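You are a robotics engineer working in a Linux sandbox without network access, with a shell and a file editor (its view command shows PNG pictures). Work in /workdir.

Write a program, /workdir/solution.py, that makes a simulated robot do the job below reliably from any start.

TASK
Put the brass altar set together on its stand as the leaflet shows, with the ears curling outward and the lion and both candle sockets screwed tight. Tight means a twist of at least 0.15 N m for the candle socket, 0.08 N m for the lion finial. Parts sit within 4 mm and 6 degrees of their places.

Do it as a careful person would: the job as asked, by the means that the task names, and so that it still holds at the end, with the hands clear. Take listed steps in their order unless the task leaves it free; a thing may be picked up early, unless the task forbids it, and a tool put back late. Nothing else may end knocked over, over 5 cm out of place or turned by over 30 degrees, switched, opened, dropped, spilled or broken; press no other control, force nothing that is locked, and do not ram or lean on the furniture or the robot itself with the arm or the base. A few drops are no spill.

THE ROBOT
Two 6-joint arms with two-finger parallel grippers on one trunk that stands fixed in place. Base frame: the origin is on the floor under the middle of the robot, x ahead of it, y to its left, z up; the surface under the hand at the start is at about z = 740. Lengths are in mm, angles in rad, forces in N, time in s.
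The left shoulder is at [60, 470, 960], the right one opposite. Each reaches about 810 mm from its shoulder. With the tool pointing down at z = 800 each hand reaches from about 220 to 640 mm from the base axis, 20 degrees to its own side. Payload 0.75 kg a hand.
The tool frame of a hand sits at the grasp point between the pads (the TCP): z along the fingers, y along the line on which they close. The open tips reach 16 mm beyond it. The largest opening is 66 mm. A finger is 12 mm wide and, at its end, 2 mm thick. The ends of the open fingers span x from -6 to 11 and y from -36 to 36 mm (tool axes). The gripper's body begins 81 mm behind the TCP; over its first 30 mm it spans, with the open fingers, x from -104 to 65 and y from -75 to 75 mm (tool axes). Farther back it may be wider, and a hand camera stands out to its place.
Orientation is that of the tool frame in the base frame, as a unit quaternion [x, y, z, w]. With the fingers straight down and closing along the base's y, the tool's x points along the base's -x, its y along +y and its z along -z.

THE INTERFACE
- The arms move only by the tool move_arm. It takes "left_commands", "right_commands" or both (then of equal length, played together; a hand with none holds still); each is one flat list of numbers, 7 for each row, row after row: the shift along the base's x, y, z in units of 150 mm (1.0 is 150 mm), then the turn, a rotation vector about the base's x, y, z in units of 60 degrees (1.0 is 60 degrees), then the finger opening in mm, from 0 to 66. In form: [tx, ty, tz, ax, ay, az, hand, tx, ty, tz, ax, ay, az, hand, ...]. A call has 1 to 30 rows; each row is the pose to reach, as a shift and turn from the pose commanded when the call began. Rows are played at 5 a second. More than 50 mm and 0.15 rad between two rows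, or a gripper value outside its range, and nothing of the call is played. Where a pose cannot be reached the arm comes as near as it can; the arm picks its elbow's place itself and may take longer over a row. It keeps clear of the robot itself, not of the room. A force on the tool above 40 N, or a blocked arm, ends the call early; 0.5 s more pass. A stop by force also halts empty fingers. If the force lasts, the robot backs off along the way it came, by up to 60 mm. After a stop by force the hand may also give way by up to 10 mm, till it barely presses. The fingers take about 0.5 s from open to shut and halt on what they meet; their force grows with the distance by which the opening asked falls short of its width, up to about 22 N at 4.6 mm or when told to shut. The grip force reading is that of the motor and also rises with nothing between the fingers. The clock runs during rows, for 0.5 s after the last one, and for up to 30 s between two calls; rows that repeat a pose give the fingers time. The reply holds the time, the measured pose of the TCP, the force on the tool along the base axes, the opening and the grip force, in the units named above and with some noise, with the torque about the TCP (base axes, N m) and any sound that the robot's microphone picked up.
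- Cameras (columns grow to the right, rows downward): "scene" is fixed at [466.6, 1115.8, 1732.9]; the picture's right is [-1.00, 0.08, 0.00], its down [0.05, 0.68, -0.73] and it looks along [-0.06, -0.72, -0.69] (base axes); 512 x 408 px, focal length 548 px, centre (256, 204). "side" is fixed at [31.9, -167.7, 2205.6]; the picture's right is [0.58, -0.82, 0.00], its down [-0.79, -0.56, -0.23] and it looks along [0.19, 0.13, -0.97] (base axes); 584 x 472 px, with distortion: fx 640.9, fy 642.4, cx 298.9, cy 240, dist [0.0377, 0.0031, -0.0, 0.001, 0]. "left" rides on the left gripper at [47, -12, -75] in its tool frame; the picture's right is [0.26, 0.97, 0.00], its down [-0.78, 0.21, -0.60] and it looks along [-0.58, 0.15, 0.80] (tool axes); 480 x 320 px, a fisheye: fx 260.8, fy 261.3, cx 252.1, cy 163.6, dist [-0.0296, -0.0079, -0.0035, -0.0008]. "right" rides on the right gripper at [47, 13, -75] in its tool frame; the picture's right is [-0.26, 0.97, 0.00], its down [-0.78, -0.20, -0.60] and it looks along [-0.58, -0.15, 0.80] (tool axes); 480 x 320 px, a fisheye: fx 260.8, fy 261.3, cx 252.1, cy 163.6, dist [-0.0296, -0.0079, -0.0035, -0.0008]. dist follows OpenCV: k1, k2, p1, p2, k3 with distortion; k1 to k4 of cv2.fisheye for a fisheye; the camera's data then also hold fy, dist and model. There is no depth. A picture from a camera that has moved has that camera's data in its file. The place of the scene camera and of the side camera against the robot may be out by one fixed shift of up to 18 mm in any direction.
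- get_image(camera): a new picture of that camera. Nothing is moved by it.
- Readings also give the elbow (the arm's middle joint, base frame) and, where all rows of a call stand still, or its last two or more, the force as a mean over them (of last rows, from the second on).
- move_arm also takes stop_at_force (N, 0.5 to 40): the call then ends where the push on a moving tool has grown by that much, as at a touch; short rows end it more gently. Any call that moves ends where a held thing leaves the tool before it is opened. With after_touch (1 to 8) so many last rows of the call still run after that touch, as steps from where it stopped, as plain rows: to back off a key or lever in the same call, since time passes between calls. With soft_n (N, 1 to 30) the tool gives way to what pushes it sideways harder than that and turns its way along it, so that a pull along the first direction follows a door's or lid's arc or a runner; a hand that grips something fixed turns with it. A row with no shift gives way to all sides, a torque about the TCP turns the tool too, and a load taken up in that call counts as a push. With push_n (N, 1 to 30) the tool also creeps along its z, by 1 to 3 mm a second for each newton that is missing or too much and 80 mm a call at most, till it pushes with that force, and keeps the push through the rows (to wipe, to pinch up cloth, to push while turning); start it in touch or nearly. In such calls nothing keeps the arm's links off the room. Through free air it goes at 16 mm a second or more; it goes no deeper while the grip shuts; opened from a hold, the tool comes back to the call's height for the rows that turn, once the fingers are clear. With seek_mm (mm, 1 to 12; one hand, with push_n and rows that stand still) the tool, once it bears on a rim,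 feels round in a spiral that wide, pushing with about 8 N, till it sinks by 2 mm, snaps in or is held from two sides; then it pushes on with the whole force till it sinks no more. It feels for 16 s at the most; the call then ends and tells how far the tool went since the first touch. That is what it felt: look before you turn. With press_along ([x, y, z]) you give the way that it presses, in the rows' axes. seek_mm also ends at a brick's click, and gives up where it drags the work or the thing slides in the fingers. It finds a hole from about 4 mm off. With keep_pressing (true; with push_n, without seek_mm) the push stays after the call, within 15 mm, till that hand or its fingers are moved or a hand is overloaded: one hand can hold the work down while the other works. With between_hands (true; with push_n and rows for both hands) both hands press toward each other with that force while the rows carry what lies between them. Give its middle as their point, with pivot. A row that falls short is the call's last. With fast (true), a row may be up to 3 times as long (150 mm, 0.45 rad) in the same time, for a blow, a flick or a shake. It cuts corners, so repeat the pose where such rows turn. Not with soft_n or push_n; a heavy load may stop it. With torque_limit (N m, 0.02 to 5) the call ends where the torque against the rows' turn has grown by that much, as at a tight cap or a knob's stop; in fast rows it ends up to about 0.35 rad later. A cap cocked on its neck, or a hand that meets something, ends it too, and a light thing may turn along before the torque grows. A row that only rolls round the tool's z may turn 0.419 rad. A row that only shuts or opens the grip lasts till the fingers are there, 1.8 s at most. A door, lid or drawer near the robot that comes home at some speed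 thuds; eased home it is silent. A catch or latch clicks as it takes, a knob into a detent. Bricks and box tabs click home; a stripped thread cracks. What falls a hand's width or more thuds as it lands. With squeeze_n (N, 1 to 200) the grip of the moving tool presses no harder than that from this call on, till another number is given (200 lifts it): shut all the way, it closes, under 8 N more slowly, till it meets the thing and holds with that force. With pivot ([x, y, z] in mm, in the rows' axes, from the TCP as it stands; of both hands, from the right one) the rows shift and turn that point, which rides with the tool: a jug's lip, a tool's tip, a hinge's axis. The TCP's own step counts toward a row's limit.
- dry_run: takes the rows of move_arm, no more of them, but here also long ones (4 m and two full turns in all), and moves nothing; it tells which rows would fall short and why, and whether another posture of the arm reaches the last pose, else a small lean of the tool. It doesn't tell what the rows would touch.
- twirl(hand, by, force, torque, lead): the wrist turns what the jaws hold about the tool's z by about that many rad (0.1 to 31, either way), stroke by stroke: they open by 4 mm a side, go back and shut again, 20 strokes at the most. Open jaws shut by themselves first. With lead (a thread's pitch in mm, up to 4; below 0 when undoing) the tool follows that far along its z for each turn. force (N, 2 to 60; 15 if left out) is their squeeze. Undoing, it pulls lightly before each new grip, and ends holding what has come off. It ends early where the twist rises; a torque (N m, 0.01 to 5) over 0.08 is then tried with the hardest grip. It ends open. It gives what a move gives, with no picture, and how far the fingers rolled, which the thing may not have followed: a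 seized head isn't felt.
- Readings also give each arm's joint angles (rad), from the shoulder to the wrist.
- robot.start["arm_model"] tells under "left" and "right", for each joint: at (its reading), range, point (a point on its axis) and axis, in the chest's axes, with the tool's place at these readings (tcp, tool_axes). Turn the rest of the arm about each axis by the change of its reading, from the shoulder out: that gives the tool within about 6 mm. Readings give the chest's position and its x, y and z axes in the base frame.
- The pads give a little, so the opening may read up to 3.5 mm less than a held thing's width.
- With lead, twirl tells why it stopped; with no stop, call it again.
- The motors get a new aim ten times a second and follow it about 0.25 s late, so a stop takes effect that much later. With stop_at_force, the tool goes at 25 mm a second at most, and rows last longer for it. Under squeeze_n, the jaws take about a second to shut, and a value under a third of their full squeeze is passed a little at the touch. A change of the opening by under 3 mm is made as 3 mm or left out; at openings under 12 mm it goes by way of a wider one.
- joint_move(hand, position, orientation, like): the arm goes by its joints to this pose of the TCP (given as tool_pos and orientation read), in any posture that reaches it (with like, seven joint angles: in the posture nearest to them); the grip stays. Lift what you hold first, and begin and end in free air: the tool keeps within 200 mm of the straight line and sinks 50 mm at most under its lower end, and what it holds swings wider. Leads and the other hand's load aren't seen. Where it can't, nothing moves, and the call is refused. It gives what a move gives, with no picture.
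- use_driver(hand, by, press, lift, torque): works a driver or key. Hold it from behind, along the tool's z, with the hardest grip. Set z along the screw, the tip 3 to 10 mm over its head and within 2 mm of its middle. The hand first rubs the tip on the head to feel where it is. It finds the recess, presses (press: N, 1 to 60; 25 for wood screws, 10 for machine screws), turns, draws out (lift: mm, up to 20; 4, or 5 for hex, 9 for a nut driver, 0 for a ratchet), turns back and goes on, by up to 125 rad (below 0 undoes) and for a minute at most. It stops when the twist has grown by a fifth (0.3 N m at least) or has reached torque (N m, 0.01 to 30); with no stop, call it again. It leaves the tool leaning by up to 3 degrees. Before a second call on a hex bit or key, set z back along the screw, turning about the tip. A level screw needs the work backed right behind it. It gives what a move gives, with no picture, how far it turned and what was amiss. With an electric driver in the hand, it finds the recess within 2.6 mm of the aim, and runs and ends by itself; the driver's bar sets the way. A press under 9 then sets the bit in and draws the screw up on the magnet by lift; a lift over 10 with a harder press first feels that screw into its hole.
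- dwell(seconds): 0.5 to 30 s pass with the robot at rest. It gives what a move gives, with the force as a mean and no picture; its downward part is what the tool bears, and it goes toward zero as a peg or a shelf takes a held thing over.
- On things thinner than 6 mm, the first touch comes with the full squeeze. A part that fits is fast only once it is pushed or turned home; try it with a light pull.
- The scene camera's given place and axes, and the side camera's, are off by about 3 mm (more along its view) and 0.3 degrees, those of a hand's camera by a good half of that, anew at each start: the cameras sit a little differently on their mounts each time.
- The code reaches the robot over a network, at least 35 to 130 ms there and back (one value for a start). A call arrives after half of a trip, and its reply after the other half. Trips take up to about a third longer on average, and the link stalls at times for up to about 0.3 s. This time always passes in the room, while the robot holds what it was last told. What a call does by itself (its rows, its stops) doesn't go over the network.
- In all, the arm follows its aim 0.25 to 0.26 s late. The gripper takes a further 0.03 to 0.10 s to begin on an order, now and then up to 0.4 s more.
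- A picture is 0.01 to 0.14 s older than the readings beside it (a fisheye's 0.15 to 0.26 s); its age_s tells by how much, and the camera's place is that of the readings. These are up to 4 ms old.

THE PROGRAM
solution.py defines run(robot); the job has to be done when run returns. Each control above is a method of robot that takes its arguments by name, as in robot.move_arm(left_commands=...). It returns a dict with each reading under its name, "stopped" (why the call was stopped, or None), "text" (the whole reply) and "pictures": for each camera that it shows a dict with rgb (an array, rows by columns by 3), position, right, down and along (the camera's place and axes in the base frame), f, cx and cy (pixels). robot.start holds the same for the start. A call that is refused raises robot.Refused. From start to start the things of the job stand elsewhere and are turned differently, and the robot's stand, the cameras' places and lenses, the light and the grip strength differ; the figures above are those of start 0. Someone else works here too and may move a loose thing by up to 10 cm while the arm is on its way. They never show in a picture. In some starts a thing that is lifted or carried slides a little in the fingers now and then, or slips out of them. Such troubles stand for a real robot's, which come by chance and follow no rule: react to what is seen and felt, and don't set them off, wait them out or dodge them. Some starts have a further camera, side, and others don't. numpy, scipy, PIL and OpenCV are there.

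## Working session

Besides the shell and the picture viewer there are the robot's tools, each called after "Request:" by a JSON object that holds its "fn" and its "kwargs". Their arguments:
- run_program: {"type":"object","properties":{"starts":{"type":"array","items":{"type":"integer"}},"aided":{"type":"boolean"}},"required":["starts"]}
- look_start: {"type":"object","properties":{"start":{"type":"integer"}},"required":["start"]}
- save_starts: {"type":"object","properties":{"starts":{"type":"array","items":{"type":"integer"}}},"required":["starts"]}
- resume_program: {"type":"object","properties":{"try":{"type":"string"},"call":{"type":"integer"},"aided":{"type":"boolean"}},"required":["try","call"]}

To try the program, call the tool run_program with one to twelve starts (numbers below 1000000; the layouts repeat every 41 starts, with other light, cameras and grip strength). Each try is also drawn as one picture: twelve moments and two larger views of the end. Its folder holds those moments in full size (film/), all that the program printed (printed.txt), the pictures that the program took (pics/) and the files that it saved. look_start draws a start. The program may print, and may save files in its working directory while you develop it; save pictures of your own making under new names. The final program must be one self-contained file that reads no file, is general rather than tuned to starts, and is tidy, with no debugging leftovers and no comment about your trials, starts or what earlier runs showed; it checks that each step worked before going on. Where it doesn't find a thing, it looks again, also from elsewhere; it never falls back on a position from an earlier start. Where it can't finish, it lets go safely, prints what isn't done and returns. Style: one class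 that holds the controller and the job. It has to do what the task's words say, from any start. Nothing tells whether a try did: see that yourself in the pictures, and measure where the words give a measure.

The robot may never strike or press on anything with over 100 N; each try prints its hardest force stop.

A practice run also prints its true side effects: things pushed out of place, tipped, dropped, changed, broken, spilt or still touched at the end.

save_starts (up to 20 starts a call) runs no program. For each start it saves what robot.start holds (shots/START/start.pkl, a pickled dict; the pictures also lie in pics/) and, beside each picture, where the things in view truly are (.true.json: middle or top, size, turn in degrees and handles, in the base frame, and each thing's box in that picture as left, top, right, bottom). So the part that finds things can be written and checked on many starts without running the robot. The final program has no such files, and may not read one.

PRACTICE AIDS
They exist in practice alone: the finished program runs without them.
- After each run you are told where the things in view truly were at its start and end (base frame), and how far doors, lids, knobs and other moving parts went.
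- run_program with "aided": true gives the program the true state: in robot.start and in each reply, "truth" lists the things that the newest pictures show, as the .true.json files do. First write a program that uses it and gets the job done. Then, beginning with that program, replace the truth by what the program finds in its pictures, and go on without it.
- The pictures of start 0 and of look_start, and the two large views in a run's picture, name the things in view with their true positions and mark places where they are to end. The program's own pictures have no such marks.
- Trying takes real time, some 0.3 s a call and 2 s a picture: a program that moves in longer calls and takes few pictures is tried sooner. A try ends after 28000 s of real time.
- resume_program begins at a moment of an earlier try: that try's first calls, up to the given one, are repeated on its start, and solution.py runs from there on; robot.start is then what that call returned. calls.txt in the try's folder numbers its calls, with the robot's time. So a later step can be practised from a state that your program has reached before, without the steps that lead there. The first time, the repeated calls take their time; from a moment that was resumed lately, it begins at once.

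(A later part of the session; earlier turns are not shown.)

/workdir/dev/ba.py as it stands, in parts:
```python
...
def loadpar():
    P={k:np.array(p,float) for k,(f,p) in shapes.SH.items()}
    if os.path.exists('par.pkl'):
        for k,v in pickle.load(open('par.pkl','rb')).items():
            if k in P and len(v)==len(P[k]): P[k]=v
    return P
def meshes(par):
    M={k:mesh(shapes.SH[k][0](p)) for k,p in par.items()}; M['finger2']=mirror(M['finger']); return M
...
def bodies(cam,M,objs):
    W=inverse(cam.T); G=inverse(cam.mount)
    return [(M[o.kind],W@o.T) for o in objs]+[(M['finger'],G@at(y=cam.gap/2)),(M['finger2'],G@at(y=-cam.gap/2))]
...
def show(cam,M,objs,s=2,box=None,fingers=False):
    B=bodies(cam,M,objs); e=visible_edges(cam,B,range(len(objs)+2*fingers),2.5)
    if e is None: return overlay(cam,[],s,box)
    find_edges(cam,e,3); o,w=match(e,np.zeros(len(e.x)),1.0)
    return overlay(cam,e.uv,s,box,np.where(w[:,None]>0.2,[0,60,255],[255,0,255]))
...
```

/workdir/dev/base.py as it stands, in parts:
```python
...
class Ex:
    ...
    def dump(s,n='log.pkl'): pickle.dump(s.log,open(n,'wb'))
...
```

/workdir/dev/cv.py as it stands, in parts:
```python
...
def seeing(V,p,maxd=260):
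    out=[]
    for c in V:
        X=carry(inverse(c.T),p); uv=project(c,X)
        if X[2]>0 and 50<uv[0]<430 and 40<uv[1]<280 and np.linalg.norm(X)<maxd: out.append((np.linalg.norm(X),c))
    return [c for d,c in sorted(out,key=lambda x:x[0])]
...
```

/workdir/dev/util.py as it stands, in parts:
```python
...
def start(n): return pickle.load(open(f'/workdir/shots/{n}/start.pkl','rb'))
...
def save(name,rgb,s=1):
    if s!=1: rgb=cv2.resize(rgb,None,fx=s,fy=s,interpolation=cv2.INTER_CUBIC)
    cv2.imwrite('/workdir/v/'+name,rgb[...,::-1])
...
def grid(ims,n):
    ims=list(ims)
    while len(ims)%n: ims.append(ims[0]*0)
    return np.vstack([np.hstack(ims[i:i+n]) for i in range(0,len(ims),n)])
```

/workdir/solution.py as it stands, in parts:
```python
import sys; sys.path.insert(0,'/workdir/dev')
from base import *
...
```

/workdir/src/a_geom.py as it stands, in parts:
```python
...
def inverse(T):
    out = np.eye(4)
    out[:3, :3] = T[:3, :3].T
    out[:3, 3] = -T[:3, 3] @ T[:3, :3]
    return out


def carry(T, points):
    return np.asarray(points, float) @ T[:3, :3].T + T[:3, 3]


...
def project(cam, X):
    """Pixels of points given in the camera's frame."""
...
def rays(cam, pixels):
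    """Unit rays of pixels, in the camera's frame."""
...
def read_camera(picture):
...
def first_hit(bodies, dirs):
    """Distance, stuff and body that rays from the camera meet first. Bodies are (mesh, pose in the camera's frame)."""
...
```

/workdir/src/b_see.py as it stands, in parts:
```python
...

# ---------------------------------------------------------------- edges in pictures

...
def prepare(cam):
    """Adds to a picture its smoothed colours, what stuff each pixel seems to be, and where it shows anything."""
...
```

View /workdir/v/a.png

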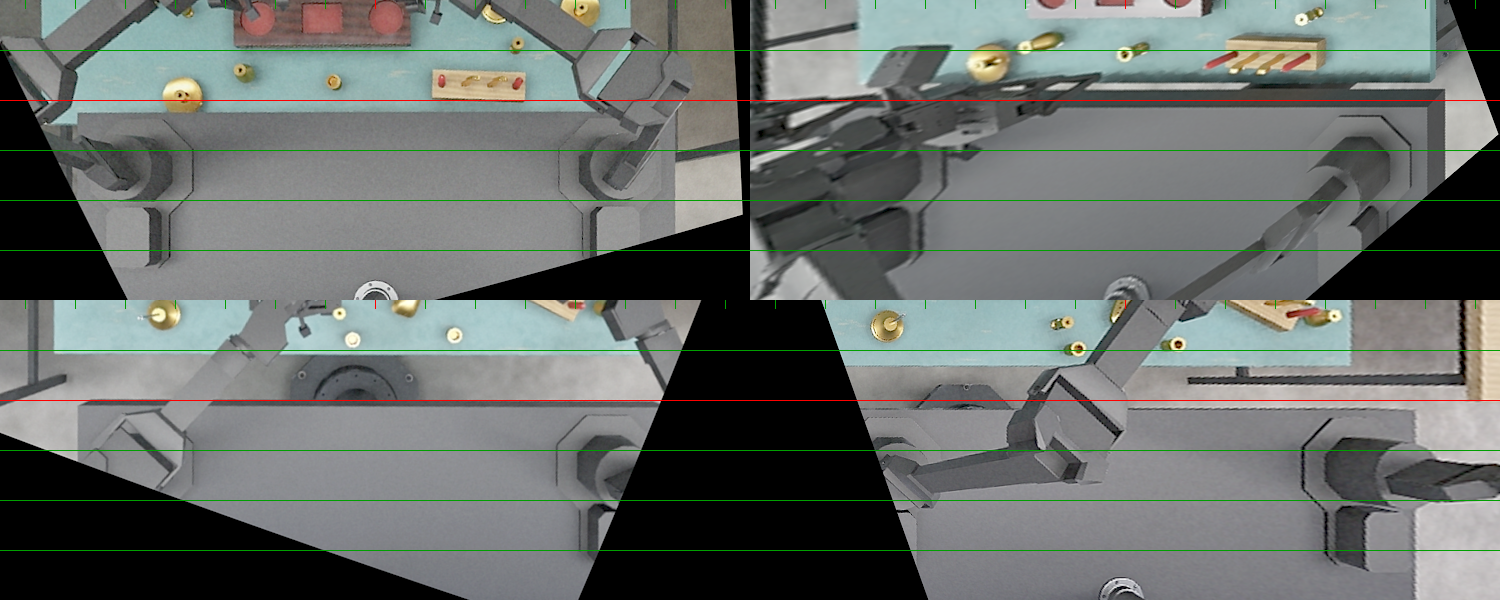

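```bash
cd /workdir/dev && cat > /tmp/t.py <<'EOF'
import sys; sys.path.insert(0,'/workdir/dev')
from cv import *
def top(cam,z,xs,ys):
    X=np.stack(np.broadcast_arrays(xs[:,None],ys[None],z),-1)
    return cv2.remap(cv2.GaussianBlur(cam.rgb,(0,0),0.5),project(cam,carry(inverse(cam.T),X)).astype(np.float32),None,cv2.INTER_LINEAR)
ims=[]
for n in range(0,41,2)[:20]:
    cam=read_camera(start(n)['pictures']['side'])
    im=top(cam,745.,np.arange(1100,100,-4.),np.arange(850,-750,-4.)); cv2.putText(im,str(n),(2,14),0,.5,(255,0,0),2)
    ims.append(im)
save('a.png',grid(ims,4))
EOF
python /tmp/t.py
```

```text
(no output)
```

View /workdir/v/a.png

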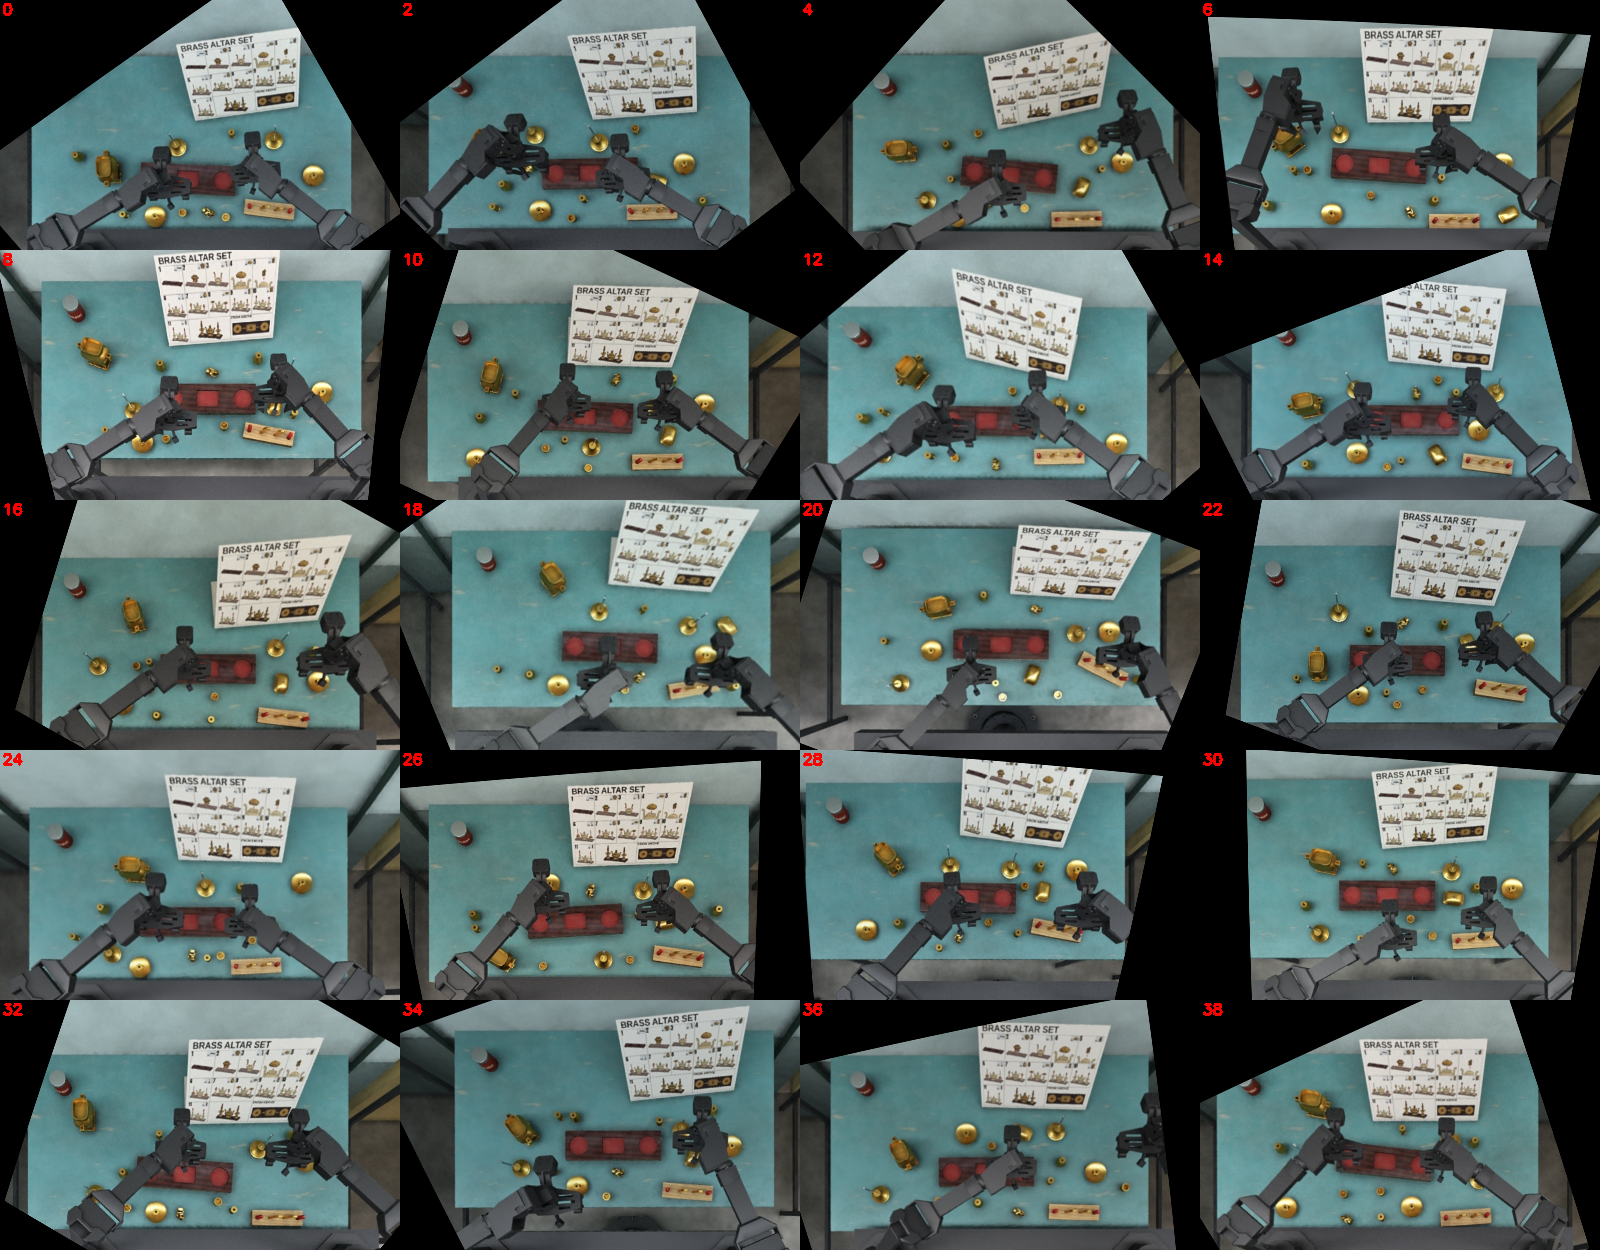

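```bash
cd /workdir/dev && cat > /tmp/t.py <<'EOF'
import sys; sys.path.insert(0,'/workdir/dev')
from cv import *
par=loadpar()
for k in ('stand','foot','baluster','catcher','sleeve','socket','candle','burner','lid'): print(k,par[k].round(1).tolist())
M=meshes(par); V,scenes=pickle.load(open('ba1.pkl','rb')); ims=[]
for c in V: prepare(c)
for kind,h,w,cnt in (('burner',60,85,4),('lid',20,52,4),('catcher',12,50,2),('socket',16,25,2),('sleeve',20,28,2),('baluster',22,32,2)):
    L=[]
    for run,objs in scenes.items():
        for o in objs:
            if o.kind==kind:
                p=carry(o.T,[0,0,h])
                for c in seeing([c for c in V if c.run==run and c.q_fit>0.3],p)[:2]: L.append((np.linalg.norm(c.T[:3,3]-p),c,objs,p))
    L.sort(key=lambda x:x[0])
    for d,c,objs,p in L[:cnt]:
        uv=project(c,carry(inverse(c.T),p)); ims.append(cv2.resize(show(c,M,objs,3,(uv[0],uv[1],int(w*260/d))),(330,330),interpolation=cv2.INTER_AREA))
save('a.png',grid(ims,4))
EOF
python /tmp/t.py
```

```text
stand [190.0, 58.0, 11.1, 24.4, 138.2, 37.4, 43.2, 32.2, 24.6]
foot [34.9, 0.0, 36.1, 8.6, 28.9, 8.3, 33.1, 12.1, 27.2, 15.4, 19.0, 21.6, 12.6, 29.4, 12.2, 35.7, 13.2, 37.6, 14.5, 40.0, 2.8, 163.5]
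baluster [13.4, 0.0, 14.7, 1.9, 17.5, 6.3, 19.8, 12.2, 20.5, 17.1, 19.2, 23.9, 16.8, 29.1, 12.6, 36.5, 11.9, 42.1, 12.1, 43.5, 12.5, 46.0, 4.6]
catcher [11.9, 0.0, 19.6, 3.0, 31.1, 8.2, 42.4, 12.2, 42.7, 13.3, 30.0, 9.1, 18.0, 6.0, 10.2, 6.6, 10.4, 22.6, 12.0, 25.1, 12.6, 26.0, 4.7]
sleeve [12.4, -0.0, 12.5, 3.6, 9.2, 7.8, 9.8, 16.5, 11.9, 19.7, 9.1, 25.1, 10.3, 32.6, 11.8, 36.3, 12.5, 40.0, 4.5]
socket [12.4, 0.0, 13.4, 11.8, 12.3, 13.5, 13.1, 29.6, 15.2, 31.6, 15.6, 32.0, 10.3, 11.8]
candle [7.7, 0.0, 7.8, 65.6, 3.1, 71.9]
burner [41.1, 30.2, 9.0, 59.2, 9.0, 7.8, 54.3, 76.9, 5.5, 4.7, 29.9, 20.1, 5.2, 29.9, 16.9, 34.8, 11.9, 42.2, 30.8, 36.6, 15.5, 50.6, 33.1, 53.4, 21.0, 52.8, 36.4, 62.8, 22.5, 49.6, 33.7, 73.0, 21.3, 38.5, 26.1, 87.7, 16.8, 38.6, 26.2, 97.3, 16.2, 40.2, 27.6, 100.9, 17.3, 40.6, 28.0, 102.4, 18.7, 35.9, 25.0, 102.9, 16.2, 34.8, 24.6, 86.4, 14.6]
lid [2.1, 42.6, 36.0, 22.4, 0.0, 14.8, 36.4, 24.2, 5.9, 12.8, 39.6, 27.2, 6.0, 17.3, 40.6, 28.1, 15.8, 18.6, 35.4, 23.9, 20.3, 14.4, 27.4, 19.2, 28.4, 12.0, 13.2, 11.9, 33.9, 6.7]
```

View /workdir/v/a.png

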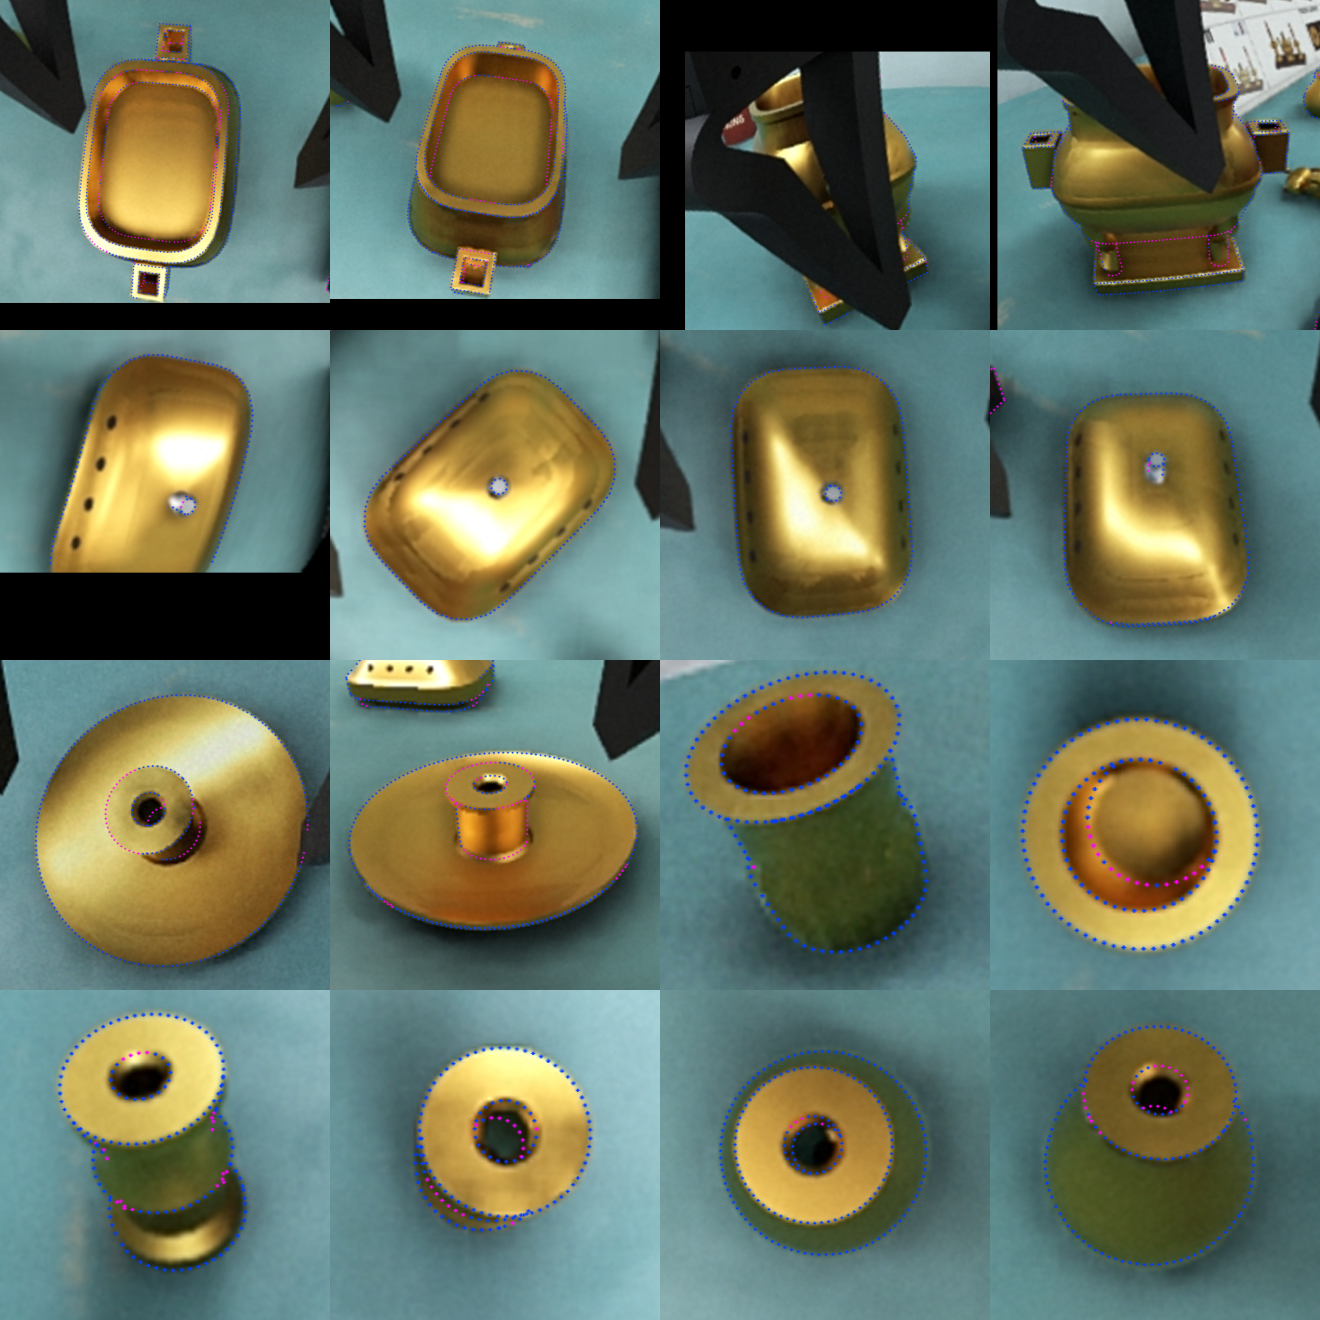

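```bash
cd /workdir/dev && cat > col.py <<'EOF'
from cv import *
par=loadpar(); M=meshes(par); X=[];Y=[]
for f in ('ba1.pkl','ba2.pkl'):
    V,scenes=pickle.load(open(f,'rb'))
    for c in V[::2]:
        if c.run=='007_start0' or c.q_fit<0.3: continue
        prepare(c); u,v=np.meshgrid(np.arange(0,480,3.),np.arange(0,320,3.)); d=rays(c,np.stack([u,v],-1).reshape(-1,2))
        dep,st,wh=first_hit(bodies(c,M,scenes[c.run]),d); D_=d@c.T[:3,:3].T; t=(740-c.T[2,3])/D_[:,2]; Pt=c.T[:3,3]+t[:,None]*D_
        st=np.where((wh<0)&(t>0)&(Pt[:,0]>310)&(Pt[:,0]<580)&(Pt[:,1]>-50)&(Pt[:,1]<500),TEAL,st).reshape(u.shape).astype(np.uint8)
        ok=(cv2.erode(st,np.ones((3,3)))==cv2.dilate(st,np.ones((3,3))))&(c.valid[::3,::3]>0)&(st>0)
        X.append(c.colour[::3,::3][ok]); Y.append(st[ok])
X=np.concatenate(X);Y=np.concatenate(Y); pickle.dump((X,Y),open('col.pkl','wb'))
L=np.log(X+12); a=L[:,0]-L[:,1]; b=L[:,2]-L[:,1]; l=L[:,1]
cols={BRASS:(255,200,0),WOOD:(160,60,200),RED:(255,0,0),PINE:(0,255,0),DARK:(255,255,255),TEAL:(0,200,255)}
ims=[np.zeros((500,500,3),np.uint8) for _ in range(3)]; rng=np.random.default_rng(0)
for k,col in cols.items():
    I=np.flatnonzero(Y==k); print(k,len(I),'a',np.percentile(a[I],[2,10,50,90,98]),'b',np.percentile(b[I],[2,10,50,90,98]),'g',np.percentile(X[I,1],[2,10,50,90,98]).round())
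    I=rng.choice(I,9000 if k==BRASS else 2500)
    for im,(p,q) in zip(ims,(((a+1)*200,(0.6-b)*200),((a+1)*200,(5.7-l)*150),((b+1.9)*200,(5.7-l)*150))): im[np.clip(q[I],0,499).astype(int),np.clip(p[I],0,499).astype(int)]=col
for g in range(0,500,100):
    for im in ims: im[g,::4]=90; im[::4,g]=90
save('a.png',np.hstack(ims))
T=[]
for n in range(44):
    for c in ('left','right','scene'):
        im=start(n)['pictures'][c]['rgb'].reshape(-1,3).astype(float); L=np.log(im+12); m=(L[:,0]-L[:,1]<-0.25)&(im[:,1]>60); T.append(np.r_[np.median(L[m,0]-L[m,1]),np.median(L[m,2]-L[m,1]),np.median(im[m,1])])
print(np.percentile(np.array(T).reshape(44,3,3),[0,10,50,90,100],axis=0).transpose(1,2,0))
EOF
python col.py
```

```text
1 81498 a [-0.14 -0.    0.17  0.34  0.49] b [-1.09 -0.88 -0.72 -0.37 -0.08] g [ 38.  62. 116. 221. 254.]
2 112143 a [-0.08  0.03  0.22  0.36  0.45] b [-0.41 -0.1  -0.04  0.03  0.07] g [ 22.  39.  60. 130. 187.]
3 46944 a [0.54 0.7  0.77 1.12 1.29] b [-0.27 -0.06 -0.02 -0.    0.01] g [21. 33. 64. 77. 87.]
4 27830 a [0.09 0.12 0.17 0.21 0.23] b [-0.39 -0.37 -0.33 -0.28 -0.26] g [ 54. 101. 147. 174. 192.]
5 797240 a [-0.31 -0.15 -0.05  0.02  0.09] b [-0.14 -0.06  0.    0.05  0.08] g [  7.  13.  25.  73. 192.]
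6 211935 a [-0.44 -0.41 -0.36 -0.26 -0.15] b [-0.3   0.    0.03  0.04  0.05] g [ 65. 106. 148. 180. 194.]
[[[ -0.38  -0.35  -0.33  -0.31  -0.28]
  [ -0.05  -0.04   0.     0.03   0.04]
  [120.   129.1  147.   163.   205.  ]]

 [[ -0.38  -0.35  -0.32  -0.3   -0.28]
  [ -0.05  -0.03   0.     0.02   0.04]
  [119.   135.   146.5  162.   165.  ]]

 [[ -0.41  -0.38  -0.34  -0.29  -0.27]
  [ -0.05  -0.02   0.     0.02   0.03]
  [116.   123.6  136.5  157.   184.  ]]]
```

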